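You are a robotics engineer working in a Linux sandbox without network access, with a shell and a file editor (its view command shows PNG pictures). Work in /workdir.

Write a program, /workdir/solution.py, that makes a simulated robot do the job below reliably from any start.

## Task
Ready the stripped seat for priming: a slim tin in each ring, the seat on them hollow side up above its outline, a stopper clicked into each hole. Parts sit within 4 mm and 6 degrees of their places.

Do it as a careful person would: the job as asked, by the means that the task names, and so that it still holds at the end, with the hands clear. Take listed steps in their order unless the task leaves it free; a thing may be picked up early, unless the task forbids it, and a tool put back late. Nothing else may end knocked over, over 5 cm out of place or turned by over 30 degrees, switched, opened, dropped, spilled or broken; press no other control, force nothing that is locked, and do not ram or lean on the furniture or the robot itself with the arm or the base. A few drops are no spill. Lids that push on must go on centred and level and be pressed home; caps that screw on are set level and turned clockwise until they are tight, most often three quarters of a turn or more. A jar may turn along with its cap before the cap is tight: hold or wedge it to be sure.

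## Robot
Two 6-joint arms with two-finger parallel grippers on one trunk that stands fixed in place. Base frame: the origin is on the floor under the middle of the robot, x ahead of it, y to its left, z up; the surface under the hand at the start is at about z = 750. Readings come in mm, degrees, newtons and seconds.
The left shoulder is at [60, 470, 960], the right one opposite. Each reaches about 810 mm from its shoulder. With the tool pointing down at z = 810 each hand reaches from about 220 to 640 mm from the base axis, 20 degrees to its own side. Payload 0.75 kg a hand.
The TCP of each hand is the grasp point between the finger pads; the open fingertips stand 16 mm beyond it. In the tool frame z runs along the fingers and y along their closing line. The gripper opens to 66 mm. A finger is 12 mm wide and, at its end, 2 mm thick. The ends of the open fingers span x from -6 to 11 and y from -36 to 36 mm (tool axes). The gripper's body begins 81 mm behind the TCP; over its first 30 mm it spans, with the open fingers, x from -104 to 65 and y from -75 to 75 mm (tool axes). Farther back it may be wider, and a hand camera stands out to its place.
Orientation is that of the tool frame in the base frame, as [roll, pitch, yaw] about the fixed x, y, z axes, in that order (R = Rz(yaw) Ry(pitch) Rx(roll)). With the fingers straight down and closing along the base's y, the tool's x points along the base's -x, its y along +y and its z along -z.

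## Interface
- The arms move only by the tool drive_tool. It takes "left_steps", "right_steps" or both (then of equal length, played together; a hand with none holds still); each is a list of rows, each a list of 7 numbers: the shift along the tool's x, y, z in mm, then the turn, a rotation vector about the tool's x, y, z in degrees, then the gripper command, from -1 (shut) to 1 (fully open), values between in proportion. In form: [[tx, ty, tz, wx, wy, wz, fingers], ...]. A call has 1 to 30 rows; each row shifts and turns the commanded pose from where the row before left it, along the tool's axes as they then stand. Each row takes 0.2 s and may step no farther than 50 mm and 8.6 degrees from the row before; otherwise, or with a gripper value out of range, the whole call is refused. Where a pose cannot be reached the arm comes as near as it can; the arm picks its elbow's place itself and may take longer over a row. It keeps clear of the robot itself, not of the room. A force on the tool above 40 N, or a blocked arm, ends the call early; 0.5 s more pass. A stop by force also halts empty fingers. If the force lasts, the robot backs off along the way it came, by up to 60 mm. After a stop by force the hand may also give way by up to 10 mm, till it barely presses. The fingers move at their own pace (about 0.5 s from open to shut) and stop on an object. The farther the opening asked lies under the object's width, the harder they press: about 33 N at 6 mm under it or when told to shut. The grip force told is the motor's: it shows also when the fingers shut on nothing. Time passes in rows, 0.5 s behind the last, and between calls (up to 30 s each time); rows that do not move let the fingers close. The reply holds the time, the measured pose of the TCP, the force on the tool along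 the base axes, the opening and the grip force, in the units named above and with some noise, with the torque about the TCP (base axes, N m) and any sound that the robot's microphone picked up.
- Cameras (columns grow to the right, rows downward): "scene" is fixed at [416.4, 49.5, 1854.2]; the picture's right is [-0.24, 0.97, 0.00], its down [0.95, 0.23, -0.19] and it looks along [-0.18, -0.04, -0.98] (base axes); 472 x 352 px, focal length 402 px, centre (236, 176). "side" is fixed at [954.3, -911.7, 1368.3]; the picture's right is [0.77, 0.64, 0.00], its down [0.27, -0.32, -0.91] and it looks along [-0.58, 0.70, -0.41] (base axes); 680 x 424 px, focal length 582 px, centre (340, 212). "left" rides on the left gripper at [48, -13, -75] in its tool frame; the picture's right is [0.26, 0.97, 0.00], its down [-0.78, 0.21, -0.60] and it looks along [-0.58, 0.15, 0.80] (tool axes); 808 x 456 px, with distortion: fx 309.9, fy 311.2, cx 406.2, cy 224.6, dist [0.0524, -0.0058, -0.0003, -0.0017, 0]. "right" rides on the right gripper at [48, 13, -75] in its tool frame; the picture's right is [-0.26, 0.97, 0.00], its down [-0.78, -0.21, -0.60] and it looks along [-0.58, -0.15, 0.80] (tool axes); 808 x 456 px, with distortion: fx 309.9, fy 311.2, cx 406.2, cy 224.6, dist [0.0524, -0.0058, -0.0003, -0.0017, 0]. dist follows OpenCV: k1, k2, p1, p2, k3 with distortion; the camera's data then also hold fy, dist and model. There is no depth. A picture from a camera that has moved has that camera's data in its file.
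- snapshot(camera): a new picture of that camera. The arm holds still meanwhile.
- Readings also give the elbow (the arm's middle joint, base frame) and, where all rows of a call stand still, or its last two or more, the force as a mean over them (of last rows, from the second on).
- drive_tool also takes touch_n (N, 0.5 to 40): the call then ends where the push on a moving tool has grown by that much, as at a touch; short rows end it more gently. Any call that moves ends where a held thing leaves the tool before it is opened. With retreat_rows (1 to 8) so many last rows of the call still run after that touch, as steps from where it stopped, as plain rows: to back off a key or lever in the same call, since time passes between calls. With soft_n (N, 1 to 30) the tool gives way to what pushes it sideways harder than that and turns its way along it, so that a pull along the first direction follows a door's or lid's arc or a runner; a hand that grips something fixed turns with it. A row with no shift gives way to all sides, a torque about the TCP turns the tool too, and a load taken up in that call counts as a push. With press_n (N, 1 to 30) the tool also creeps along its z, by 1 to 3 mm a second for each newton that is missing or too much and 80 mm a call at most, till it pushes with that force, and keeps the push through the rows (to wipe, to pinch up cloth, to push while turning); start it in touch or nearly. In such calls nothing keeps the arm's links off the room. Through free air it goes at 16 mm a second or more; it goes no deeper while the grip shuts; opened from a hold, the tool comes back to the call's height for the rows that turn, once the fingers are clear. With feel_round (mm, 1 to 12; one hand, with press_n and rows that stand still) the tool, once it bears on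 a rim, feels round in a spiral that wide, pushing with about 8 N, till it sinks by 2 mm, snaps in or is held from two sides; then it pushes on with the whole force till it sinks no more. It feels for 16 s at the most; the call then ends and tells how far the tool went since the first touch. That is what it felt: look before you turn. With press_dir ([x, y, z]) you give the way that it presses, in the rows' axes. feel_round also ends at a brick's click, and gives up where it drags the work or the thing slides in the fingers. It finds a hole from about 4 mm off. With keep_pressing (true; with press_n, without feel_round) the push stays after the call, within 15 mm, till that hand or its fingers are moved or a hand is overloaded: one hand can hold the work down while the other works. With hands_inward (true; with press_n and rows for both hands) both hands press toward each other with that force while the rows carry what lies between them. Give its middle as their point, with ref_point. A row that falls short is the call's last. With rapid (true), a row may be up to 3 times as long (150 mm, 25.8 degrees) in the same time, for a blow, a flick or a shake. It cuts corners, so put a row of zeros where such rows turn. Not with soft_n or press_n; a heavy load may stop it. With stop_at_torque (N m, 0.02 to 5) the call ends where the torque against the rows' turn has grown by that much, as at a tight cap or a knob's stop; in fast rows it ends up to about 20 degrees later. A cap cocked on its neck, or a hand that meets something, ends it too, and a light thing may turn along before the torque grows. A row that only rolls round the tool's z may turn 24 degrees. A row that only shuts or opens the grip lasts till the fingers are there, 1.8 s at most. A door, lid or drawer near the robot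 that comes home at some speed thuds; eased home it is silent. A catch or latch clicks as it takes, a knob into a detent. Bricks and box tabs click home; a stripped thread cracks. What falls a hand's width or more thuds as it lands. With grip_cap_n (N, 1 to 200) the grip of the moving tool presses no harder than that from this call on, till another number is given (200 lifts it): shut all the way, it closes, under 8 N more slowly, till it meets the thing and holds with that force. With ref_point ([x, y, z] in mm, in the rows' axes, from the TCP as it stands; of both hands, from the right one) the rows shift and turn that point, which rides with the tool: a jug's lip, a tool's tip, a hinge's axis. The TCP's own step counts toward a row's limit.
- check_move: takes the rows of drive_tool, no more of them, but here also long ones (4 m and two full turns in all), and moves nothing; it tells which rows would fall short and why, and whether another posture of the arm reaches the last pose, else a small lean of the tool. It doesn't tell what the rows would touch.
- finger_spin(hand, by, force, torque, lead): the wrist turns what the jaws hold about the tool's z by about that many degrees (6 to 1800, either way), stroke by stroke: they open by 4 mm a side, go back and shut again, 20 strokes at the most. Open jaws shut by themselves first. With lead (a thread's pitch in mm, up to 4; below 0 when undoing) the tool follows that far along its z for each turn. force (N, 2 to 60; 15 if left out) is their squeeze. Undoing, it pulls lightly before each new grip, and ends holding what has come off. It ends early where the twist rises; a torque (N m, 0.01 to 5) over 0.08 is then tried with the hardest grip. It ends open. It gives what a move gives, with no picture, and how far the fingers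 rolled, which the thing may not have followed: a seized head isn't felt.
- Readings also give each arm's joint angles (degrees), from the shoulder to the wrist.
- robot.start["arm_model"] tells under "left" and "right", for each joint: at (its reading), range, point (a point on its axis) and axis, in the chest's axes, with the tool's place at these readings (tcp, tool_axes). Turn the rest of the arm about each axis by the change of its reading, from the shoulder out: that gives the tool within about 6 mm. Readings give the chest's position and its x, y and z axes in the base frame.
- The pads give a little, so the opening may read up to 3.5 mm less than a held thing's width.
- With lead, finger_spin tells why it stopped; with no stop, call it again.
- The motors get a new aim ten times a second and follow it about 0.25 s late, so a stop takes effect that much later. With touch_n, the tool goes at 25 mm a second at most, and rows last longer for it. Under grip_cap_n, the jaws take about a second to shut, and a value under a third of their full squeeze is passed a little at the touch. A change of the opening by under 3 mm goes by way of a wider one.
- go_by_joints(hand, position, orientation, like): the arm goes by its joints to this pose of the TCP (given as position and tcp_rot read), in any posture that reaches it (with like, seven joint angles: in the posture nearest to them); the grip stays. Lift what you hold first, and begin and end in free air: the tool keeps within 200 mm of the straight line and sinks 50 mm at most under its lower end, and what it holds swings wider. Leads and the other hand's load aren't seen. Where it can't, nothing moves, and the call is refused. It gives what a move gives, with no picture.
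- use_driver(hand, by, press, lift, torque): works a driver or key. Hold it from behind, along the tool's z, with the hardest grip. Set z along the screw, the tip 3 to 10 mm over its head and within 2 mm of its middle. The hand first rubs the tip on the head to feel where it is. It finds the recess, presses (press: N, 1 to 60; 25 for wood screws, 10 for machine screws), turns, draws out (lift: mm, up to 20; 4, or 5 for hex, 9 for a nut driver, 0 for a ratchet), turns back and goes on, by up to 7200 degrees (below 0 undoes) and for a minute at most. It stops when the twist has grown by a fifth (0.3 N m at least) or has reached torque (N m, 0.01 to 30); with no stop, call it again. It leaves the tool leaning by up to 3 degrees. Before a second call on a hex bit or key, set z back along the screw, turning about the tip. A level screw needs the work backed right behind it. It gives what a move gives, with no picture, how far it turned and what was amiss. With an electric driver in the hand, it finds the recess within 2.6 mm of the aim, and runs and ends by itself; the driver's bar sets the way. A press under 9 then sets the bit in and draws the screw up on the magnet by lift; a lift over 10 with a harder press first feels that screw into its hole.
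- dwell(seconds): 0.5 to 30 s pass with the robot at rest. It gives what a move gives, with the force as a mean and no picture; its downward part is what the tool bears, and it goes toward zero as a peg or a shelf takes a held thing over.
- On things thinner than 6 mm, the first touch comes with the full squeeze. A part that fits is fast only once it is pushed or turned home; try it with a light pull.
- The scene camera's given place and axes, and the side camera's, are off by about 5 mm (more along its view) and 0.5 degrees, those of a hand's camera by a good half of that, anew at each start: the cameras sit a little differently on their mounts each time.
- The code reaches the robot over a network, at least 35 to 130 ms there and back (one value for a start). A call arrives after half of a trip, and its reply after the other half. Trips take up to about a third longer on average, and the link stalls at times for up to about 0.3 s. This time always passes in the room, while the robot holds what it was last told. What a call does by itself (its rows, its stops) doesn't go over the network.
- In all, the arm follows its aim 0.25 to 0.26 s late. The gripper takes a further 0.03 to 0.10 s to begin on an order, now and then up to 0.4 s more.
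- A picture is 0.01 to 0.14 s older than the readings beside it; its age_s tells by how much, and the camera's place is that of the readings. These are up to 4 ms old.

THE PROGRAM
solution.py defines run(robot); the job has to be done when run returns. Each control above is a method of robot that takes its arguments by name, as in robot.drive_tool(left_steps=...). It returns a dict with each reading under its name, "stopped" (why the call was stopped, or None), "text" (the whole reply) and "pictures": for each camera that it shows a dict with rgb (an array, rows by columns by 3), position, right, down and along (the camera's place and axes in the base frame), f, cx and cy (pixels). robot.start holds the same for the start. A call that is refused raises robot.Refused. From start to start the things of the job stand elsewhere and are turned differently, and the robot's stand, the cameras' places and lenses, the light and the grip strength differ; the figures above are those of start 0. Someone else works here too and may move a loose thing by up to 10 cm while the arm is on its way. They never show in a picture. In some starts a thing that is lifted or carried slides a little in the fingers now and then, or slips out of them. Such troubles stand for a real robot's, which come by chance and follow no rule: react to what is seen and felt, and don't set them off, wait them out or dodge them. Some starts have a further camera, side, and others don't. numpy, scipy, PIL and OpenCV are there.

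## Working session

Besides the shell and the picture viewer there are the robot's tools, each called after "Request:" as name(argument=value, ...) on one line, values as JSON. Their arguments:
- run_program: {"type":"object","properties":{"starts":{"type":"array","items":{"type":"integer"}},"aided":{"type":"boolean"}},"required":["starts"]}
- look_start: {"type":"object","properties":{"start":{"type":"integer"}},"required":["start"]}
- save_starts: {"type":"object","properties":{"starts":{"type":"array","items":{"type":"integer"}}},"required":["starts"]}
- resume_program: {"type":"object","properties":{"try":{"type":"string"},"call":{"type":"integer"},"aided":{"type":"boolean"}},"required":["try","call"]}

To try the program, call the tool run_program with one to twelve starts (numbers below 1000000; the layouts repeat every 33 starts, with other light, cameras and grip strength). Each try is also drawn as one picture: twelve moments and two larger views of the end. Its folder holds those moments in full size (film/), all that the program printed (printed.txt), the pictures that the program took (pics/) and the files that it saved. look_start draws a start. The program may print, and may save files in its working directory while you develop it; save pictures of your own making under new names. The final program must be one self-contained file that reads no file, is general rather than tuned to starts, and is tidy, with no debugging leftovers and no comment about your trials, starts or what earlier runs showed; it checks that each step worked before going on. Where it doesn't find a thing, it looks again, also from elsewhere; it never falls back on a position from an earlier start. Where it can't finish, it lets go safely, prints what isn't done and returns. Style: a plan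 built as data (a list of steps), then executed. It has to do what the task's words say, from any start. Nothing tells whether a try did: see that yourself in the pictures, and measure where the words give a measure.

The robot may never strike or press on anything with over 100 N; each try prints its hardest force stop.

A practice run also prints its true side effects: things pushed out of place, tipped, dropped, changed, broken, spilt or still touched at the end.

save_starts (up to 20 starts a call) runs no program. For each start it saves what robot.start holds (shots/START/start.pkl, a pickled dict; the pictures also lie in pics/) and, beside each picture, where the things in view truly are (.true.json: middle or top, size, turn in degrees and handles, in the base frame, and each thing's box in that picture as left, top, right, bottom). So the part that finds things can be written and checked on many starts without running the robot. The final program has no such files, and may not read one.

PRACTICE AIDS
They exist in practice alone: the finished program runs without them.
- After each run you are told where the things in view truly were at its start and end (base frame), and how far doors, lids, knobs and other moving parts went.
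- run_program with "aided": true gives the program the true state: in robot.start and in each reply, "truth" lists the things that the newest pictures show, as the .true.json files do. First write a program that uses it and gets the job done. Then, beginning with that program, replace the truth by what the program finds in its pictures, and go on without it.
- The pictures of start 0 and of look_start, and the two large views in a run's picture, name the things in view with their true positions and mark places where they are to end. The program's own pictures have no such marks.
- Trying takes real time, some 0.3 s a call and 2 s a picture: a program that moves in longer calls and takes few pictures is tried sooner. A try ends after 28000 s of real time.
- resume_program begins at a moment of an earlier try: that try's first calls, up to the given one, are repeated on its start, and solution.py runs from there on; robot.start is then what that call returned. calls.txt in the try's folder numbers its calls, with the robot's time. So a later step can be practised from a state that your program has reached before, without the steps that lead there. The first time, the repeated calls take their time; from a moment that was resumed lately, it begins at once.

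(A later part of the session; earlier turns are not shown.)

Request:
run_program(starts=[1,4,5,6,9,12,13,14,16,17,18,19], aided=true)

```text
start 1: the program ran to its end; ended at 830 s after 484 calls; force stops 0; side effects: none; picture: runs/025_start1/film.png
truly, at the start (base frame, mm): stripped seat middle [442.0, 309.0, 767.0], turned -106.0 degrees; slim tin middle [539.0, -132.0, 805.0], turned -140.0 degrees; slim tin middle [486.0, -263.0, 805.0], turned -127.0 degrees; masking stopper middle [578.0, 5.0, 772.0], turned -95.0 degrees; masking stopper middle [392.0, 30.0, 772.0], turned -142.0 degrees; masking stopper middle [396.0, -40.0, 772.0], turned -108.0 degrees; spraying board middle [472.0, 70.0, 759.0], turned -90.0 degrees; wire brush middle [622.0, -95.0, 770.0], turned -90.0 degrees; sanding block middle [645.0, 100.0, 765.0], turned -86.0 degrees; cotton rag middle [676.0, 267.0, 756.0], its own corners [[720.0, 307.0, 753.0], [771.0, 207.0, 753.0], [618.0, 169.0, 753.0], [585.0, 333.0, 753.0]], 94% lying open; rusty bolt middle [645.0, 400.0, 764.0], turned -90.0 degrees; rusty nut middle [625.0, 435.0, 752.0], turned -90.0 degrees; flat screwdriver middle [675.0, -100.0, 765.0], turned 92.0 degrees; cordless drill wire brush middle [780.0, -113.0, 952.0], turned to 0.0 degrees (shut 0.0, open 360.0); rusty washer middle [660.0, 438.0, 751.0], turned -90.0 degrees
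truly, at the end (base frame, mm): stripped seat middle [471.0, -16.0, 859.0], turned -89.0 degrees; slim tin middle [473.0, 42.0, 805.0], turned -125.0 degrees; slim tin middle [472.0, -94.0, 805.0], turned -108.0 degrees; masking stopper middle [528.0, 47.0, 867.0], turned 65.0 degrees; masking stopper middle [473.0, -138.0, 867.0], turned 150.0 degrees; masking stopper middle [412.0, 45.0, 867.0], turned -119.0 degrees
truly, parts that move: cordless drill wire brush turns from 0 (shut) to 360 (open) degrees: 0 at the start, 0 to 0 on the way, 0 at the end; cordless drill gear slider slides from 0 (shut) to 14 (open) mm: 0 at the start, 0 to 0 on the way, 0 at the end; cordless drill reversing slider slides from 0 (shut) to 6 (open) mm: 0 at the start, 0 to 0 on the way, 0 at the end; cordless drill trigger slides from 0 (shut) to 9 (open) mm: -0 at the start, -0 to -0 on the way, -0 at the end
Not yet so that a stopper is clicked into the nose hole: the stopper is not where it was.
Done: the seat is ready for priming.

start 4: the program ran to its end; ended at 2052 s after 971 calls; force stops 0; side effects: none; picture: runs/025_start4/film.png
truly, at the start (base frame, mm): stripped seat middle [522.0, 227.0, 767.0], turned -90.0 degrees; slim tin middle [453.0, -42.0, 805.0], turned -94.0 degrees; slim tin middle [524.0, -385.0, 805.0], turned -152.0 degrees; masking stopper middle [416.0, -143.0, 772.0], turned 72.0 degrees; masking stopper middle [415.0, -233.0, 772.0], turned -23.0 degrees; masking stopper middle [488.0, -148.0, 772.0], turned -123.0 degrees; spraying board middle [522.0, -30.0, 759.0], turned -90.0 degrees; wire brush middle [672.0, -195.0, 770.0], turned -90.0 degrees; sanding block middle [695.0, 0.0, 765.0], turned -86.0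 degrees
truly, at the end (base frame, mm): stripped seat middle [494.0, 264.0, 767.0], turned -135.0 degrees; slim tin middle [521.0, -58.0, 805.0], turned -94.0 degrees; slim tin middle [523.0, -194.0, 805.0], turned -137.0 degrees; masking stopper middle [498.0, 349.0, 775.0], turned -9.0 degrees; masking stopper middle [543.0, 222.0, 769.0], turned 99.0 degrees; masking stopper middle [580.0, 267.0, 775.0], turned -80.0 degrees
truly, parts that move: cordless drill gear slider slides from 0 (shut) to 14 (open) mm: 0 at the start, 0 to 0 on the way, 0 at the end; cordless drill reversing slider slides from 0 (shut) to 6 (open) mm: 0 at the start, 0 to 0 on the way, 0 at the end; cordless drill trigger slides from 0 (shut) to 9 (open) mm: -0 at the start, -0 to -0 on the way, -0 at the end; cordless drill wire brush turns from 0 (shut) to 360 (open) degrees: 0 at the start, 0 to 0 on the way, 0 at the end
Not yet so that a stopper is clicked into the far rear hole: the stopper is not where it was.
Not yet so that a stopper is clicked into the far rear hole: the right arm was stopped on its way.
Not done: no stopper is in the way; the seat lies within reach of both hands; the seat lies on the tins; the seat lies above its outline; a stopper is clicked into the nose hole; the seat still lies above its outline.

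start 5: the program ran to its end; ended at 815 s after 442 calls; force stops 0; side effects: none; picture: runs/025_start5/film.png
truly, at the start (base frame, mm): stripped seat middle [399.0, 249.0, 767.0], turned 78.0 degrees; slim tin middle [455.0, -445.0, 796.0], turned 170.0 degrees; slim tin middle [363.0, -470.0, 796.0], turned -79.0 degrees; masking stopper middle [370.0, -92.0, 772.0], turned -177.0 degrees; masking stopper middle [414.0, -311.0, 772.0], turned -17.0 degrees; masking stopper middle [390.0, -226.0, 772.0], turned -71.0 degrees; spraying board middle [422.0, 20.0, 759.0], turned -90.0 degrees; sanding block middle [595.0, 50.0, 765.0], turned -86.0 degrees; wire brush middle [572.0, -145.0, 770.0], turned -90.0 degrees; hub cap middle [625.0, -350.0, 782.0], turned -70.0 degrees; tricycle wheel middle [625.0, -350.0, 765.0], turned -70.0 degrees; steel parts dish middle [625.0, -518.0, 771.0], turned -90.0 degrees; flat screwdriver middle [625.0, -150.0, 765.0], turned 92.0 degrees; cordless drill gear slider middle [730.0, -8.0, 988.0], slid to 0.0 (shut 0.0, open 14.0); cordless drill middle [730.0, -18.0, 896.0], turned -90.0 degrees; cordless drill trigger middle [730.0, -23.0, 904.0], slid to -0.0 (shut 0.0, open 9.0)
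truly, at the end (base frame, mm): stripped seat middle [422.0, -64.0, 859.0], turned -91.0 degrees; slim tin middle [422.0, -8.0, 805.0], turned -145.0 degrees; slim tin middle [423.0, -143.0, 805.0], turned -18.0 degrees; masking stopper middle [365.0, -1.0, 867.0], turned -147.0 degrees; masking stopper middle [421.0, -185.0, 867.0], turned -16.0 degrees; masking stopper middle [481.0, -2.0, 867.0], turned -40.0 degrees; steel parts dish middle [625.0, -518.0, 771.0], turned -90.0 degrees
truly, parts that move: cordless drill gear slider slides from 0 (shut) to 14 (open) mm: 0 at the start, 0 to 0 on the way, 0 at the end; cordless drill trigger slides from 0 (shut) to 9 (open) mm: -0 at the start, -0 to -0 on the way, -0 at the end; cordless drill wire brush turns from 0 (shut) to 360 (open) degrees: 0 at the start, 0 to 0 on the way, 0 at the end; cordless drill reversing slider slides from 0 (shut) to 6 (open) mm: 0 at the start, 0 to 0 on the way, 0 at the end
Not yet so that a tin stands in each ring: the right arm was stopped on its way.
Not yet so that a tin stands in each ring: the tin is not where it was.
Not yet so that a stopper is clicked into the far rear hole: the right arm was stopped on its way.
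Done: the seat is ready for priming.

start 6: the program ran to its end; ended at 751 s after 458 calls; force stops 0; side effects: none; picture: runs/025_start6/film.png
truly, at the start (base frame, mm): stripped seat middle [472.0, 227.0, 767.0], turned -90.0 degrees; slim tin middle [453.0, -518.0, 796.0], turned -57.0 degrees; slim tin middle [481.0, -129.0, 805.0], turned -111.0 degrees; masking stopper middle [548.0, -101.0, 772.0], turned -142.0 degrees; masking stopper middle [419.0, -117.0, 772.0], turned 65.0 degrees; masking stopper middle [444.0, -336.0, 772.0], turned 93.0 degrees; spraying board middle [472.0, -30.0, 759.0], turned -90.0 degrees; wire brush middle [622.0, -195.0, 770.0], turned -90.0 degrees; sanding block middle [645.0, 0.0, 765.0], turned -86.0 degrees; flat screwdriver middle [675.0, -200.0, 765.0], turned 92.0 degrees
truly, at the end (base frame, mm): stripped seat middle [472.0, -117.0, 859.0], turned -92.0 degrees; slim tin middle [472.0, -193.0, 805.0], turned -27.0 degrees; slim tin middle [472.0, -58.0, 805.0], turned -112.0 degrees; masking stopper middle [532.0, -57.0, 867.0], turned 127.0 degrees; masking stopper middle [469.0, -239.0, 867.0], turned -42.0 degrees; masking stopper middle [416.0, -53.0, 867.0], turned 51.0 degrees
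truly, parts that move: cordless drill gear slider slides from 0 (shut) to 14 (open) mm: 0 at the start, 0 to 0 on the way, 0 at the end; cordless drill reversing slider slides from 0 (shut) to 6 (open) mm: 0 at the start, 0 to 0 on the way, 0 at the end; cordless drill trigger slides from 0 (shut) to 9 (open) mm: -0 at the start, -0 to -0 on the way, -0 at the end; cordless drill wire brush turns from 0 (shut) to 360 (open) degrees: 0 at the start, 0 to 0 on the way, 0 at the end
Done: the seat is ready for priming.

start 9: the program ran to its end; ended at 1039 s after 601 calls; force stops 0; side effects: none; picture: runs/025_start9/film.png
truly, at the start (base frame, mm): stripped seat middle [522.0, 378.0, 767.0], turned -90.0 degrees; slim tin middle [585.0, -102.0, 805.0], turned -42.0 degrees; slim tin middle [567.0, -262.0, 805.0], turned -90.0 degrees; masking stopper middle [486.0, 151.0, 772.0], turned 41.0 degrees; masking stopper middle [496.0, -367.0, 763.0], turned -94.0 degrees; masking stopper middle [588.0, -30.0, 772.0], turned 173.0 degrees; spraying board middle [522.0, 120.0, 759.0], turned -90.0 degrees; sanding block middle [695.0, 150.0, 765.0], turned -86.0 degrees; wire brush middle [672.0, -45.0, 770.0], turned -90.0 degrees
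truly, at the end (base frame, mm): stripped seat middle [523.0, 34.0, 859.0], turned -90.0 degrees; slim tin middle [524.0, 92.0, 805.0], turned -42.0 degrees; slim tin middle [524.0, -43.0, 805.0], turned -75.0 degrees; masking stopper middle [465.0, 97.0, 867.0], turned 17.0 degrees; masking stopper middle [581.0, 97.0, 867.0], turned -90.0 degrees; masking stopper middle [522.0, -87.0, 867.0], turned -138.0 degrees
truly, parts that move: cordless drill gear slider slides from 0 (shut) to 14 (open) mm: 0 at the start, 0 to 0 on the way, 0 at the end; cordless drill reversing slider slides from 0 (shut) to 6 (open) mm: 0 at the start, 0 to 0 on the way, 0 at the end; cordless drill trigger slides from 0 (shut) to 9 (open) mm: -0 at the start, -0 to -0 on the way, -0 at the end; cordless drill wire brush turns from 0 (shut) to 360 (open) degrees: 0 at the start, 0 to 0 on the way, 0 at the end
Not yet so that no stopper is in the way: the right arm was stopped on its way.
Not yet so that the seat lies on the tins: the seat was stopped or lost on its way.
Not yet so that a stopper is clicked into the far rear hole: the right arm was stopped on its way.
Done: the seat is ready for priming.

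start 12: the program ran to its end; ended at 724 s after 417 calls; force stops 0; side effects: none; picture: runs/025_start12/film.png
truly, at the start (base frame, mm): stripped seat middle [337.0, 303.0, 767.0], turned -100.0 degrees; slim tin middle [366.0, -216.0, 805.0], turned 144.0 degrees; slim tin middle [354.0, -316.0, 805.0], turned 57.0 degrees; masking stopper middle [408.0, 21.0, 772.0], turned -87.0 degrees; masking stopper middle [400.0, -97.0, 772.0], turned 47.0 degrees; masking stopper middle [277.0, -122.0, 772.0], turned -42.0 degrees; wire brush middle [522.0, -145.0, 770.0], turned -90.0 degrees; flat screwdriver middle [575.0, -150.0, 765.0], turned 92.0 degrees; hub cap middle [575.0, -350.0, 782.0], turned -70.0 degrees; cordless drill wire brush middle [680.0, -163.0, 952.0], turned to 0.0 degrees (shut 0.0, open 360.0); spraying board middle [372.0, 20.0, 759.0], turned -90.0 degrees; tricycle wheel middle [575.0, -350.0, 765.0], turned -70.0 degrees; sanding block middle [545.0, 50.0, 765.0], turned -86.0 degrees; cordless drill gear slider middle [680.0, -8.0, 988.0], slid to 0.0 (shut 0.0, open 14.0); lid middle [710.0, -335.0, 869.0], turned -85.0 degrees; cordless drill middle [680.0, -18.0, 896.0], turned -90.0 degrees
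truly, at the end (base frame, mm): stripped seat middle [372.0, -66.0, 859.0], turned -91.0 degrees; slim tin middle [372.0, -142.0, 805.0], turned 144.0 degrees; slim tin middle [374.0, -7.0, 805.0], turned 87.0 degrees; masking stopper middle [431.0, -5.0, 867.0], turned 48.0 degrees; masking stopper middle [369.0, -187.0, 867.0], turned -14.0 degrees; masking stopper middle [315.0, -2.0, 867.0], turned -74.0 degrees; steel parts dish middle [575.0, -518.0, 771.0], turned -90.0 degrees
truly, parts that move: cordless drill wire brush turns from 0 (shut) to 360 (open) degrees: 0 at the start, 0 to 0 on the way, 0 at the end; cordless drill gear slider slides from 0 (shut) to 14 (open) mm: 0 at the start, 0 to 0 on the way, 0 at the end; cordless drill reversing slider slides from 0 (shut) to 6 (open) mm: 0 at the start, 0 to 0 on the way, 0 at the end; cordless drill trigger slides from 0 (shut) to 9 (open) mm: -0 at the start, -0 to -0 on the way, -0 at the end
Done: the seat is ready for priming.

start 13: the program ran to its end; ended at 934 s after 550 calls; force stops 0; side effects: none; picture: runs/025_start13/film.png
truly, at the start (base frame, mm): stripped seat middle [479.0, 257.0, 767.0], turned 109.0 degrees; slim tin middle [539.0, -31.0, 805.0], turned -44.0 degrees; slim tin middle [525.0, -268.0, 805.0], turned -50.0 degrees; masking stopper middle [458.0, 38.0, 772.0], turned 54.0 degrees; masking stopper middle [518.0, -416.0, 763.0], turned 67.0 degrees; masking stopper middle [457.0, -1.0, 772.0], turned 136.0 degrees; spraying board middle [522.0, 70.0, 759.0], turned -90.0 degrees; wire brush middle [672.0, -95.0, 770.0], turned -90.0 degrees; hub cap middle [725.0, -300.0, 782.0], turned -70.0 degrees; sanding block middle [695.0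, 100.0, 765.0], turned -86.0 degrees; tricycle wheel middle [725.0, -300.0, 765.0], turned -70.0 degrees; flat screwdriver middle [725.0, -100.0, 765.0], turned 92.0 degrees
truly, at the end (base frame, mm): stripped seat middle [524.0, -15.0, 859.0], turned -91.0 degrees; slim tin middle [523.0, 43.0, 805.0], turned -14.0 degrees; slim tin middle [522.0, -93.0, 805.0], turned -35.0 degrees; masking stopper middle [583.0, 47.0, 867.0], turned 74.0 degrees; masking stopper middle [523.0, -137.0, 867.0], turned 88.0 degrees; masking stopper middle [467.0, 48.0, 867.0], turned 154.0 degrees
truly, parts that move: cordless drill gear slider slides from 0 (shut) to 14 (open) mm: 0 at the start, 0 to 0 on the way, 0 at the end; cordless drill trigger slides from 0 (shut) to 9 (open) mm: -0 at the start, -0 to -0 on the way, -0 at the end; cordless drill wire brush turns from 0 (shut) to 360 (open) degrees: 0 at the start, 0 to 0 on the way, 0 at the end; cordless drill reversing slider slides from 0 (shut) to 6 (open) mm: 0 at the start, 0 to 0 on the way, 0 at the end
Done: the seat is ready for priming.

start 14: the program ran to its end; ended at 785 s after 456 calls; force stops 0; side effects: none; picture: runs/025_start14/film.png
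truly, at the start (base frame, mm): stripped seat middle [472.0, 327.0, 767.0], turned -90.0 degrees; slim tin middle [402.0, -111.0, 805.0], turned -177.0 degrees; slim tin middle [524.0, -167.0, 805.0], turned 53.0 degrees; masking stopper middle [457.0, 38.0, 772.0], turned -28.0 degrees; masking stopper middle [354.0, -33.0, 763.0], turned 60.0 degrees; masking stopper middle [555.0, -82.0, 772.0], turned -96.0 degrees; spraying board middle [472.0, 70.0, 759.0], turned -90.0 degrees; wire brush middle [622.0, -95.0, 770.0], turned -90.0 degrees; rusty bolt middle [645.0, 400.0, 764.0], turned -90.0 degrees; cotton rag middle [676.0, 267.0, 756.0], its own corners [[720.0, 307.0, 753.0], [771.0, 207.0, 753.0], [618.0, 169.0, 753.0], [585.0, 333.0, 753.0]], 94% lying open; sanding block middle [645.0, 100.0, 765.0], turned -86.0 degrees; rusty nut middle [625.0, 435.0, 752.0], turned -90.0 degrees; flat screwdriver middle [675.0, -100.0, 765.0], turned 92.0 degrees; rusty washer middle [660.0, 438.0, 751.0], turned -90.0 degrees; cordless drill wire brush middle [780.0, -113.0, 952.0], turned to 0.0 degrees (shut 0.0, open 360.0); hub cap middle [675.0, -300.0, 782.0], turned -70.0 degrees
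truly, at the end (base frame, mm): stripped seat middle [472.0, -14.0, 859.0], turned -90.0 degrees; slim tin middle [471.0, -95.0, 805.0], turned -177.0 degrees; slim tin middle [474.0, 44.0, 805.0], turned 68.0 degrees; masking stopper middle [414.0, 48.0, 867.0], turned 35.0 degrees; masking stopper middle [530.0, 48.0, 867.0], turned 96.0 degrees; masking stopper middle [473.0, -136.0, 867.0], turned 11.0 degrees
truly, parts that move: cordless drill wire brush turns from 0 (shut) to 360 (open) degrees: 0 at the start, 0 to 0 on the way, 0 at the end; cordless drill gear slider slides from 0 (shut) to 14 (open) mm: 0 at the start, 0 to 0 on the way, 0 at the end; cordless drill reversing slider slides from 0 (shut) to 6 (open) mm: 0 at the start, 0 to 0 on the way, 0 at the end; cordless drill trigger slides from 0 (shut) to 9 (open) mm: -0 at the start, -0 to -0 on the way, -0 at the end
Not yet so that a stopper is clicked into the far rear hole: the right arm was stopped on its way.
Done: the seat is ready for priming.

start 16: the program ran to its end; ended at 1217 s after 638 calls; force stops 0; side effects: none; picture: runs/025_start16/film.png
truly, at the start (base frame, mm): stripped seat middle [422.0, 328.0, 767.0], turned -90.0 degrees; slim tin middle [343.0, -158.0, 805.0], turned 162.0 degrees; slim tin middle [462.0, -188.0, 805.0], turned 149.0 degrees; masking stopper middle [449.0, -310.0, 772.0], turned 53.0 degrees; masking stopper middle [424.0, -83.0, 772.0], turned 51.0 degrees; masking stopper middle [364.0, -415.0, 763.0], turned -118.0 degrees; spraying board middle [422.0, 70.0, 759.0], turned -90.0 degrees; sanding block middle [595.0, 100.0, 765.0], turned -86.0 degrees; wire brush middle [572.0, -95.0, 770.0], turned -90.0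 degrees; cotton rag middle [626.0, 267.0, 756.0], its own corners [[670.0, 307.0, 753.0], [721.0, 207.0, 753.0], [568.0, 169.0, 753.0], [535.0, 333.0, 753.0]], 94% lying open; cordless drill gear slider middle [730.0, 42.0, 988.0], slid to 0.0 (shut 0.0, open 14.0); rusty bolt middle [595.0, 400.0, 764.0], turned -90.0 degrees; cordless drill reversing slider middle [733.0, 51.0, 908.0], slid to 0.0 (shut 0.0, open 6.0); cordless drill middle [730.0, 32.0, 896.0], turned -90.0 degrees; cordless drill trigger middle [730.0, 27.0, 904.0], slid to -0.0 (shut 0.0, open 9.0); cordless drill wire brush middle [730.0, -113.0, 952.0], turned to 0.0 degrees (shut 0.0, open 360.0)
truly, at the end (base frame, mm): stripped seat middle [421.0, -14.0, 859.0], turned -90.0 degrees; slim tin middle [421.0, -92.0, 805.0], turned 162.0 degrees; slim tin middle [421.0, 44.0, 805.0], turned 26.0 degrees; masking stopper middle [480.0, 48.0, 867.0], turned 68.0 degrees; masking stopper middle [421.0, -135.0, 867.0], turned 5.0 degrees; masking stopper middle [364.0, 49.0, 867.0], turned -119.0 degrees; rusty nut middle [575.0, 435.0, 752.0], turned -90.0 degrees
truly, parts that move: cordless drill gear slider slides from 0 (shut) to 14 (open) mm: 0 at the start, 0 to 0 on the way, 0 at the end; cordless drill reversing slider slides from 0 (shut) to 6 (open) mm: 0 at the start, 0 to 0 on the way, 0 at the end; cordless drill trigger slides from 0 (shut) to 9 (open) mm: -0 at the start, -0 to -0 on the way, -0 at the end; cordless drill wire brush turns from 0 (shut) to 360 (open) degrees: 0 at the start, 0 to 0 on the way, 0 at the end
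Not yet so that a tin stands in each ring: the right arm was stopped on its way.
Not yet so that a stopper is clicked into the far rear hole: the right arm was stopped on its way.
Done: the seat is ready for priming.

start 17: the program ran to its end; ended at 1242 s after 654 calls; force stops 0; side effects: none; picture: runs/025_start17/film.png
truly, at the start (base frame, mm): stripped seat middle [422.0, 277.0, 767.0], turned -90.0 degrees; slim tin middle [404.0, -477.0, 796.0], turned 33.0 degrees; slim tin middle [370.0, -225.0, 805.0], turned 7.0 degrees; masking stopper middle [443.0, -208.0, 772.0], turned -57.0 degrees; masking stopper middle [311.0, -422.0, 763.0], turned 11.0 degrees; masking stopper middle [297.0, -171.0, 763.0], turned 162.0 degrees; spraying board middle [422.0, 20.0, 759.0], turned -90.0 degrees; hub cap middle [625.0, -350.0, 782.0], turned -70.0 degrees; tricycle wheel middle [625.0, -350.0, 765.0], turned -70.0 degrees; wire brush middle [572.0, -145.0, 770.0], turned -90.0 degrees; lid middle [760.0, -335.0, 869.0], turned -85.0 degrees; cordless drill wire brush middle [730.0, -163.0, 952.0], turned to 0.0 degrees (shut 0.0, open 360.0); sanding block middle [595.0, 50.0, 765.0], turned -86.0 degrees; steel parts dish middle [625.0, -518.0, 771.0], turned -90.0 degrees; flat screwdriver middle [625.0, -150.0, 765.0], turned 92.0 degrees; gloss paint tin middle [760.0, -335.0, 808.0], turned -85.0 degrees
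truly, at the end (base frame, mm): stripped seat middle [423.0, -65.0, 859.0], turned -91.0 degrees; slim tin middle [423.0, -6.0, 805.0], turned 78.0 degrees; slim tin middle [422.0, -142.0, 805.0], turned 7.0 degrees; masking stopper middle [421.0, -186.0, 867.0], turned -4.0 degrees; masking stopper middle [483.0, -3.0, 867.0], turned 23.0 degrees; masking stopper middle [367.0, -1.0, 867.0], turned -93.0 degrees; steel parts dish middle [625.0, -518.0, 771.0], turned -90.0 degrees
truly, parts that move: cordless drill wire brush turns from 0 (shut) to 360 (open) degrees: 0 at the start, 0 to 0 on the way, 0 at the end; cordless drill gear slider slides from 0 (shut) to 14 (open) mm: 0 at the start, 0 to 0 on the way, 0 at the end; cordless drill reversing slider slides from 0 (shut) to 6 (open) mm: 0 at the start, 0 to 0 on the way, 0 at the end; cordless drill trigger slides from 0 (shut) to 9 (open) mm: -0 at the start, -0 to -0 on the way, -0 at the end
Not yet so that the seat lies on the tins: the seat does not come up level.
Not yet so that the seat lies on the tins: the seat was stopped or lost on its way.
Done: the seat is ready for priming.

start 18: the program ran to its end; ended at 601 s after 350 calls; force stops 0; side effects: none; picture: runs/025_start18/film.png
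truly, at the start (base frame, mm): stripped seat middle [422.0, 328.0, 767.0], turned -90.0 degrees; slim tin middle [465.0, -175.0, 805.0], turned 165.0 degrees; slim tin middle [472.0, -348.0, 805.0], turned -119.0 degrees; masking stopper middle [321.0, -358.0, 763.0], turned 67.0 degrees; masking stopper middle [373.0, -416.0, 763.0], turned -47.0 degrees; masking stopper middle [452.0, -47.0, 772.0], turned -72.0 degrees; spraying board middle [422.0, 70.0, 759.0], turned -90.0 degrees; wire brush middle [572.0, -95.0, 770.0], turned -90.0 degrees; hub cap middle [625.0, -300.0, 782.0], turned -70.0 degrees; tricycle wheel middle [625.0, -300.0, 765.0], turned -70.0 degrees; flat screwdriver middle [625.0, -100.0, 765.0], turned 92.0 degrees; sanding block middle [595.0, 100.0, 765.0], turned -86.0 degrees; cordless drill wire brush middle [730.0, -113.0, 952.0], turned to 0.0 degrees (shut 0.0, open 360.0); steel parts dish middle [625.0, -468.0, 771.0], turned -90.0 degrees; cordless drill gear slider middle [730.0, 42.0, 988.0], slid to 0.0 (shut 0.0, open 14.0); lid middle [760.0, -285.0, 869.0], turned -85.0 degrees
truly, at the end (base frame, mm): stripped seat middle [422.0, -15.0, 859.0], turned -89.0 degrees; slim tin middle [422.0, 43.0, 805.0], turned -179.0 degrees; slim tin middle [423.0, -93.0, 805.0], turned -80.0 degrees; masking stopper middle [425.0, -136.0, 867.0], turned 3.0 degrees; masking stopper middle [363.0, 47.0, 867.0], turned -44.0 degrees; masking stopper middle [479.0, 49.0, 867.0], turned -44.0 degrees; rusty nut middle [575.0, 435.0, 752.0], turned -90.0 degrees
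truly, parts that move: cordless drill wire brush turns from 0 (shut) to 360 (open) degrees: 0 at the start, 0 to 0 on the way, 0 at the end; cordless drill gear slider slides from 0 (shut) to 14 (open) mm: 0 at the start, 0 to 0 on the way, 0 at the end; cordless drill reversing slider slides from 0 (shut) to 6 (open) mm: 0 at the start, 0 to 0 on the way, 0 at the end; cordless drill trigger slides from 0 (shut) to 9 (open) mm: -0 at the start, -0 to -0 on the way, -0 at the end
Not yet so that a stopper is clicked into the far rear hole: the right arm was stopped on its way.
Done: the seat is ready for priming.

start 19: the program ran to its end; ended at 1758 s after 796 calls; force stops 0; side effects: none; picture: runs/025_start19/film.png
truly, at the start (base frame, mm): stripped seat middle [398.0, 232.0, 767.0], turned 82.0 degrees; slim tin middle [412.0, -204.0, 805.0], turned 157.0 degrees; slim tin middle [360.0, -72.0, 805.0], turned 148.0 degrees; masking stopper middle [389.0, -447.0, 763.0], turned -177.0 degrees; masking stopper middle [462.0, -20.0, 772.0], turned 1.0 degrees; masking stopper middle [354.0, -418.0, 763.0], turned 82.0 degrees; spraying board middle [422.0, 20.0, 759.0], turned -90.0 degrees; wire brush middle [572.0, -145.0, 770.0], turned -90.0 degrees; sanding block middle [595.0, 50.0, 765.0], turned -86.0 degrees; flat screwdriver middle [625.0, -150.0, 765.0], turned 92.0 degrees; cotton rag middle [626.0, 217.0, 756.0], its own corners [[670.0, 257.0, 753.0], [721.0, 157.0, 753.0], [568.0, 119.0, 753.0], [535.0, 283.0, 753.0]], 94% lying open; rusty bolt middle [595.0, 350.0, 764.0], turned -90.0 degrees; rusty nut middle [575.0, 385.0, 752.0], turned -90.0 degrees; cordless drill wire brush middle [730.0, -163.0, 952.0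], turned to 0.0 degrees (shut 0.0, open 360.0); cordless drill gear slider middle [730.0, -8.0, 988.0], slid to 0.0 (shut 0.0, open 14.0); cordless drill trigger middle [730.0, -23.0, 904.0], slid to -0.0 (shut 0.0, open 9.0)
truly, at the end (base frame, mm): stripped seat middle [424.0, -66.0, 859.0], turned -91.0 degrees; slim tin middle [424.0, -144.0, 805.0], turned 157.0 degrees; slim tin middle [425.0, -7.0, 805.0], turned 132.0 degrees; masking stopper middle [367.0, -3.0, 867.0], turned -137.0 degrees; masking stopper middle [421.0, -188.0, 867.0], turned -23.0 degrees; masking stopper middle [483.0, -5.0, 867.0], turned 103.0 degrees; steel parts dish middle [625.0, -518.0, 771.0], turned -90.0 degrees
truly, parts that move: cordless drill wire brush turns from 0 (shut) to 360 (open) degrees: 0 at the start, 0 to 0 on the way, 0 at the end; cordless drill gear slider slides from 0 (shut) to 14 (open) mm: 0 at the start, 0 to 0 on the way, 0 at the end; cordless drill trigger slides from 0 (shut) to 9 (open) mm: -0 at the start, -0 to -0 on the way, -0 at the end; cordless drill reversing slider slides from 0 (shut) to 6 (open) mm: 0 at the start, 0 to 0 on the way, 0 at the end
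Not yet so that a stopper is clicked into the far rear hole: the right arm was stopped on its way.
Not yet so that a stopper is clicked into the far rear hole: the stopper is not where it was.
Done: the seat is ready for priming.
```

```bash
cd /workdir; ls; wc -l src/*.py
```

```text
again.py
ba_board.pkl
ba_board.py
ba_fing.pkl
ba_fing.py
ba_seat.py
ba_seat2.py
ba_seat3.py
ba_st.py
ba_tin.py
build.sh
dump.py
e1.py
e10.py
e11.py
e12.py
e2.py
e3.py
e4.py
e5.py
e6.py
e7.py
e8.py
e9.py
ed.py
ev.py
f64.py
f77.py
fake.py
fall.py
fi.py
fit0.py
fl.py
hd.py
held_018.pkl
hv.py
inj.py
inj2.py
k1.py
k2.py
k3.py
k4.py
kin0.py
kin1.py
kin2.py
kin3.py
lg.py
lib.py
lst.py
mont.py
nt.sh
p.py
p1.py
p10.py
p2.py
p3.py
p4.py
p5.py
p6.py
p7.py
p8.py
p9.py
p_common.py
pics
probe_head.py
pu.py
pv.py
q1.py
q2.py
rp.py
runs
sh.py
shots
solution.py
src
src_017
src_018
src_020
src_022
src_023
src_024
src_025
st14.py
st15.py
start0
state.py
t1.py
t2.py
t3.py
t4.py
t5.py
t6.py
t7.py
u1.py
u10.py
u11.py
u12.py
u13.py
u2.py
u3.py
u4.py
u5.py
u6.py
u7.py
u8.py
u9.py
util.py
v
w1.py
w2.py
w3.py
w4.py
w5.py
w6.py
w7.py
x.py
   117 src/a_geometry.py
   245 src/b_pictures.py
   157 src/c_models.py
   328 src/d_arm.py
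    66 src/dev.py
   151 src/e_room.py
   149 src/f_sight.py
   409 src/g_plans.py
   450 src/h_job.py
   265 src/i_steps.py
  2337 total
```

```bash
cd /workdir; cat nt.sh; cat src/i_steps.py
```

```text
#!/bin/bash
# nt.sh RUN n0 n1 : compact notes
awk -v a=${2:-0} -v b=${3:-99999} '{n=$1;gsub(/[][]/,"",n); if(n+0>=a&&n+0<=b)print}' runs/$1/notes.txt | sed 's/(array(/(/; s/), array(/ /; s/  */ /g; s/\[ /[/g; s/look_at_seat/LS/; s/check_hold/CH/; s/ seat / /; s/tilt 0 //g; s/stopper/st/g' | cut -c1-170


# ---------------------------------------------------------------- the steps

def find_the_board(job):
    """Parks the arms, finds the board from above, and lets each hand learn its errors from the board."""
    for arm in job.arms:
        job.body.follow({arm: arm.sweep(arm.q, arm.parked)})
        arm.rejoin()
    board = scene = None
    for camera in (name for name in ("scene", "side") if name in job.body.cameras and board is None):
        picture = job.body.snap(camera)
        board, scene = find_board(picture), scene or picture
    expect(board is not None, "the board is not in sight")
    job.scene = inv(board) @ scene.T
    room = Room(inv(pose(board[:3, 3] * [1, 1, 0] + (BENCH_IN_BASE - BENCH) * Z, about(Z, yaw_of(board)))))
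    for arm in job.arms:
        arm.base = room.base
    job.room = room
    try:
        for arm in job.arms:
            located = 0
            for yaw, lean in ((-30, 12), (15, 24), (-60, 24), (0, 0), (45, 12), (-15, 36)):
                if located < 3:
                    job.view(arm, OUTLINE + 30 * arm.side * Y, 300, lean=lean, yaw=yaw * arm.side)
                    if not arm.mount_known:
                        arm.find_mount(arm.snap())
                    located += job.look(arm).located
            expect(located >= 2, f"the {arm.name} hand does not see the board")
    except Trouble:
        job.room = None
        raise


def find_the_seat(job, above):
    """Notes where the seat lies, from the picture from above or else with the left hand."""
    seats = [find_seat(above, 0, (-150, -120), (130, 500))] + [find_seat(above, TIN_HEIGHT, (-60, -160), (60, 0))] * (len(job.set_tins) == 2)
    seats = [seat for seat in seats if seat]
    if not seats or job.surveys > 1 and job.seat_ready:
        job.view(job.arms[0], [-20, 20, 30] if job.seat_ready else [0, 110 * (job.surveys % 4), 0], 360, lean=12)
        seats += [seat for seat in [find_seat(job.look(job.arms[0]), 0, (-150, -120), (130, 500))] if seat]
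    expect(seats, "the seat is not in sight")
    T = levelled(max(seats, key=lambda seat: seat.share).T)
    if job.seat is None:
        job.seat = Thing("seat", T)
        job.room.things.append(job.seat)
    job.seat_is(T)
    job.seat_ready = job.seat_measured = False
    if not job.seat_on_tins():
        job.set_tins = {}


def find_the_parts(job):
    """Looks for the seat, the tins and the stoppers from above and with the hands, from other sides each time."""
    job.surveys, job.misses = job.surveys + 1, job.misses + 1
    for arm in job.arms:
        arm.allow_for_shift(3.0)
    pictures, side = [job.overview()], job.surveys % 3 - 1
    find_the_seat(job, pictures[0])
    for y in (-480, -290, -80) + (160,) * (job.surveys > 2):
        arm = job.arms[y < 0]
        job.view(arm, [0, y, 20], 340, lean=(24, 12, 36)[side], yaw=(0, 35, -35)[side])
        pictures.append(job.look(arm))
    for kind, wanted in (("tin", 2 - len(job.set_tins)), ("stopper", 3 - len(job.clicked))):
        seen = [thing for picture in pictures for thing in find_things(picture, kind, job.room)] if wanted else []
        if job.seat_on_tins() and wanted:
            seen += [thing for picture in pictures for thing in find_things(picture, kind, job.room, (-110, -260), (110, 90), TIN_HEIGHT)]
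        former, found = job.loose(kind), job.room.but(job.loose(kind)).things
        for thing in agreed(seen)[:6] + [thing.at(thing.T, 0) for thing in former]:
            if wanted and thing.apart_from(found) and job.confirm(thing) and thing.apart_from(found):
                found.append(thing)
                job.room.things.append(thing)
                wanted -= 1
        job.room.things = found
        job.barred = wanted > 0 and job.misses == 3 and job.seat_on_tins()
        expect(not wanted or job.seat_astray(), f"a {kind} is not in sight")
    for number, ring in enumerate(RINGS):
        for tin in job.loose("tin"):
            if norm((tin.foot - ring)[:2]) < 20 and not job.seat_astray():
                job.inspect(job.arms[1], tin)
                if in_ring(tin, ring):
                    job.set_tins[number] = tin
    job.known, job.misses = True, 0


def in_the_way(job):
    """The stoppers that are where the seat is slid and taken up, or that would be hard to get at beside it."""
    return [t for t in job.loose("stopper") if t.foot[1] > -100 or t.tilt > 45
            or saddle_distance(t.middle[None] - OUTLINE)[0] < np.interp(t.middle[0], [-40, 40], [50, 90])]


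def clear_the_way(job):
    """Stands a stopper aside, if need be by way of a spot midway, or after turning it or moving what bars the way to it."""
    stoppers = in_the_way(job)
    aside, midway = free_spots(job.room, stoppers[0], ASIDE, 100), free_spots(job.room, stoppers[0], MIDWAY, -np.inf)
    expect(job.stand(stoppers, aside) or job.stand([t for t in stoppers if t.foot[1] > -60 or t.tilt > 45], midway)
           or job.turn_round(stoppers, aside[:1] + midway[:1]) or job.make_room(stoppers), "no hand can get at a stopper that is in the way")


def stand_a_tin(job):
    """Stands a tin in a ring, or brings that nearer. One that lies by the rings comes first: the other would hem it in."""
    tins = [t for t in job.loose("tin") if t.tilt > 45 and t.distance(RINGS).min() < 100] or job.loose("tin")
    empty = [number for number in (1, 0) if number not in job.set_tins]
    for number in empty:
        tin = job.move(job.arms, tins, upright_at(RINGS[number]), RING_HEIGHT)
        if tin:
            if in_ring(tin, RINGS[number]):
                job.set_tins[number] = tin
            return
    aside, midway = free_spots(job.room, tins[0], ASIDE, 60), free_spots(job.room, tins[0], MIDWAY, -np.inf)
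    expect(job.stand([t for t in tins if t.tilt > 45 or all(norm(t.foot - spot) > 30 for spot in midway)], midway)
           or job.stand([t for t in tins if t.tilt > 45], aside) or job.turn_round(tins, [RINGS[empty[0]], *aside[:1], *midway[:1]])
           or job.make_room(tins), "no hand can get at a tin")


def slide_the_seat(job):
    """Brings the seat to where both hands can take it up, unless it lies there."""
    job.view(job.arms[0], job.seat.hull(), 340, lean=12)
    expect(job.look_at_seat(job.arms[0], 4 * AT_REST).fit, "the seat is not where it was")
    goal, cost = plan_pick_up_place(job.arms, job.room, job.seat)
    job.seat_ready = (plan_carry(job.arms, job.room, job.seat, [job.seat.T])[0][0] < cost + 1.5 and abs(yaw_of(job.seat.T)) < 100
                      and job.seat.distance(RINGS).min() > TIN_RADIUS + 8)
    if not job.seat_ready:
        job.drag_seat(goal)


def lift_the_seat(job):
    """Both hands carry the seat onto the tins."""
    job.grip_seat()
    start, raised = job.seat.T, shifted(job.seat.T, 25 * Z)
    job.carry(job.arms, [start, raised], 6, force=SEAT_SHARE * Z)
    for arm in job.arms:
        seat = fit_thing(job.snap(arm), job.seat.at(arm.tool @ inv(job.holds[arm])), ASKEW)
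        expect(arm.opening > 1.5 and (seat.share < 0.45 or seat.tilt < 12), "the seat does not come up level")
    job.carry(job.arms, [raised, *way_over_tins(job.holds, start), shifted(SEAT_PLACE, 8 * Z)], 15, force=SEAT_SHARE * Z)
    job.centre_seat(5, force=SEAT_SHARE * Z)
    job.carry(job.arms, [shifted(SEAT_PLACE, 5 * Z), shifted(SEAT_PLACE, -Z)], 2, force=SEAT_SHARE * Z, free=False)
    job.set_seat_down()


def take_the_seat_off(job):
    """Both hands carry the seat back beside the tins."""
    job.barred = False
    goal, _ = plan_pick_up_place(job.arms, job.room, job.seat)
    job.grip_seat(goal)
    start, job.known = job.seat.T, False
    job.seat_is(goal)
    job.carry(job.arms, [start, *way_over_tins(job.holds, goal)[::-1], shifted(goal, 10 * Z)], 12, force=SEAT_SHARE * Z)
    job.carry(job.arms, [shifted(goal, 10 * Z), goal], 3, force=SEAT_SHARE / 2 * Z, free=False)
    job.leave_seat(job.arms)


def seat_in_place(job):
    far, turned = job.seat_error()
    return job.seat_measured and far < 2.3 + 0.12 * job.trims and turned < 2.5


def trim_the_seat(job):
    """Measures where the seat lies on the tins; both hands slide it into place if it is off."""
    if not job.seat_measured:
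        job.measure_seat()
        return
    job.trims += 1
    job.grip_seat()
    job.carry(job.arms, [job.seat.T, SEAT_PLACE], 3, force=SEAT_SHARE / 2 * Z)
    job.set_seat_down()


def click_a_stopper(job, number):
    """One hand holds the seat down while the other pushes a stopper into a hole."""
    hole = apply(job.seat.T, HOLES[number])
    holders = {arm: presses(job.other(arm), hole, job.room) for arm in job.arms}
    stoppers = [t for t in job.loose("stopper") if norm(t.middle - hole) < 32] or job.loose("stopper")
    arm = job.take(job.arms, stoppers, lambda arm, held, room: plan_insertion(arm, held, hole, room, holders[arm])[0])
    if arm is None:
        hand_over_a_stopper(job)
        return
    _, T, press = plan_insertion(arm, arm.held, hole, job.room, holders[arm])
    expect(T is not None, "the stopper cannot be pushed in as it is held")
    spin, holder = (T @ arm.held.T)[:3, :3], job.other(arm)
    job.travel(arm, shifted(T, 40 * Z))
    job.check_hold(arm, job.look_at_seat(arm))
    job.seat_measured = False
    job.hold_seat_down(holder, press)
    expect(job.push_in(arm, number, spin), "the stopper does not snap in")
    job.pushed[number] = job.release(arm, 12)
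    job.stop_holding(holder)
    job.look_at_seat(arm)


def hand_over_a_stopper(job):
    """Stands a stopper in the seat where either hand can take it, or first brings it within better reach."""
    stoppers = job.loose("stopper")
    aside, job.seat_measured = free_spots(job.room, stoppers[0], ASIDE, 100), False
    if not (job.stand([t for t in stoppers if t.tilt > 45 or norm(t.foot - RELAY) > 15], [RELAY])
            or job.stand([t for t in stoppers if t.tilt > 45], aside) or job.turn_round(stoppers, [RELAY, *aside[:1]])
            or job.make_room(stoppers[:1])):
        expect(in_the_way(job), "no hand can bring a stopper to its hole")
        job.barred = True


def parked(job):
    return all(abs(arm.q - arm.parked).max() < 0.1 for arm in job.arms)


def let_go(job):
    """Sets down whatever the hands hold, and draws them back."""
    job.known = False
    gripping = [arm for arm in job.arms if arm.grip < -0.9 and not arm.held]
    for arm in (arm for arm in gripping if arm.opening < 1.5):
        job.stop_holding(arm)
    pinching = [arm for arm in gripping if arm.grip < -0.9 and arm.opening >= 1.5 and arm in job.holds]
    if pinching:
        job.lower_seat(pinching)
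        job.leave_seat(pinching)
    for arm in job.arms:
        if arm.held and arm.opening > 6:
            with contextlib.suppress(Trouble):
                job.park(job.other(arm))
                job.put_away(arm)
        if arm.held and arm.opening > 6:
            thing = arm.held.at(arm.tool @ arm.held.T)
            arm.line(shifted(arm.tool, (job.room.ground(thing.middle) - thing.hull()[:, 2].min()) * Z), stride=6, free=False, touch_n=14)
        if arm.held:
            job.room.things.remove(job.release(arm))


Step = collections.namedtuple("Step", "aim reached action attempts")

PLAN = [
    Step("the board is found", lambda job: job.room is not None, find_the_board, 3),
    Step("the seat bars the way to no stopper", lambda job: not job.barred, take_the_seat_off, 3),
    Step("the parts are found", lambda job: job.known, find_the_parts, 24),
    Step("the seat lies flat and off the rings", lambda job: not job.seat_astray(), Job.pull_seat_clear, 6),
    Step("no stopper is in the way", lambda job: job.seat_on_tins() or not in_the_way(job), clear_the_way, 14),
    Step("a tin stands in each ring", lambda job: len(job.set_tins) == 2, stand_a_tin, 10),
    Step("the seat lies within reach of both hands", lambda job: job.seat_ready or job.seat_on_tins(), slide_the_seat, 20),
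    Step("the seat lies on the tins", lambda job: job.seat_on_tins(), lift_the_seat, 8),
    Step("the seat lies above its outline", lambda job: seat_in_place(job) or job.clicked and job.seat_error()[0] < 9, trim_the_seat, 14),
    *[Step(f"a stopper is clicked into the {name} hole", lambda job, k=k: k in job.clicked, lambda job, k=k: click_a_stopper(job, k), 9)
      for k, name in ((2, "far rear"), (1, "near rear"), (0, "nose"))],
    Step("the seat still lies above its outline", seat_in_place, trim_the_seat, 8),
    Step("the hands are clear", parked, lambda job: job.park(*job.arms), 3),
]


def run(robot):
    job, attempts = Job(robot), collections.Counter()
    while True:
        step = next((step for step in PLAN if not step.reached(job)), None)
        if step is None:
            print("Done: the seat is ready for priming.")
            return
        attempts[step] += 1
        if attempts[step] > step.attempts or job.misses > 6:
            break
        try:
            step.action(job)
        except MISHAPS as trouble:
            print(f"Not yet so that {step.aim}: {trouble}.")
            with contextlib.suppress(*MISHAPS):
                let_go(job)
    with contextlib.suppress(*MISHAPS):
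        job.park(*job.arms)
    print("Not done:", "; ".join(step.aim for step in PLAN if job.seat is None or not step.reached(job)) + ".")
```

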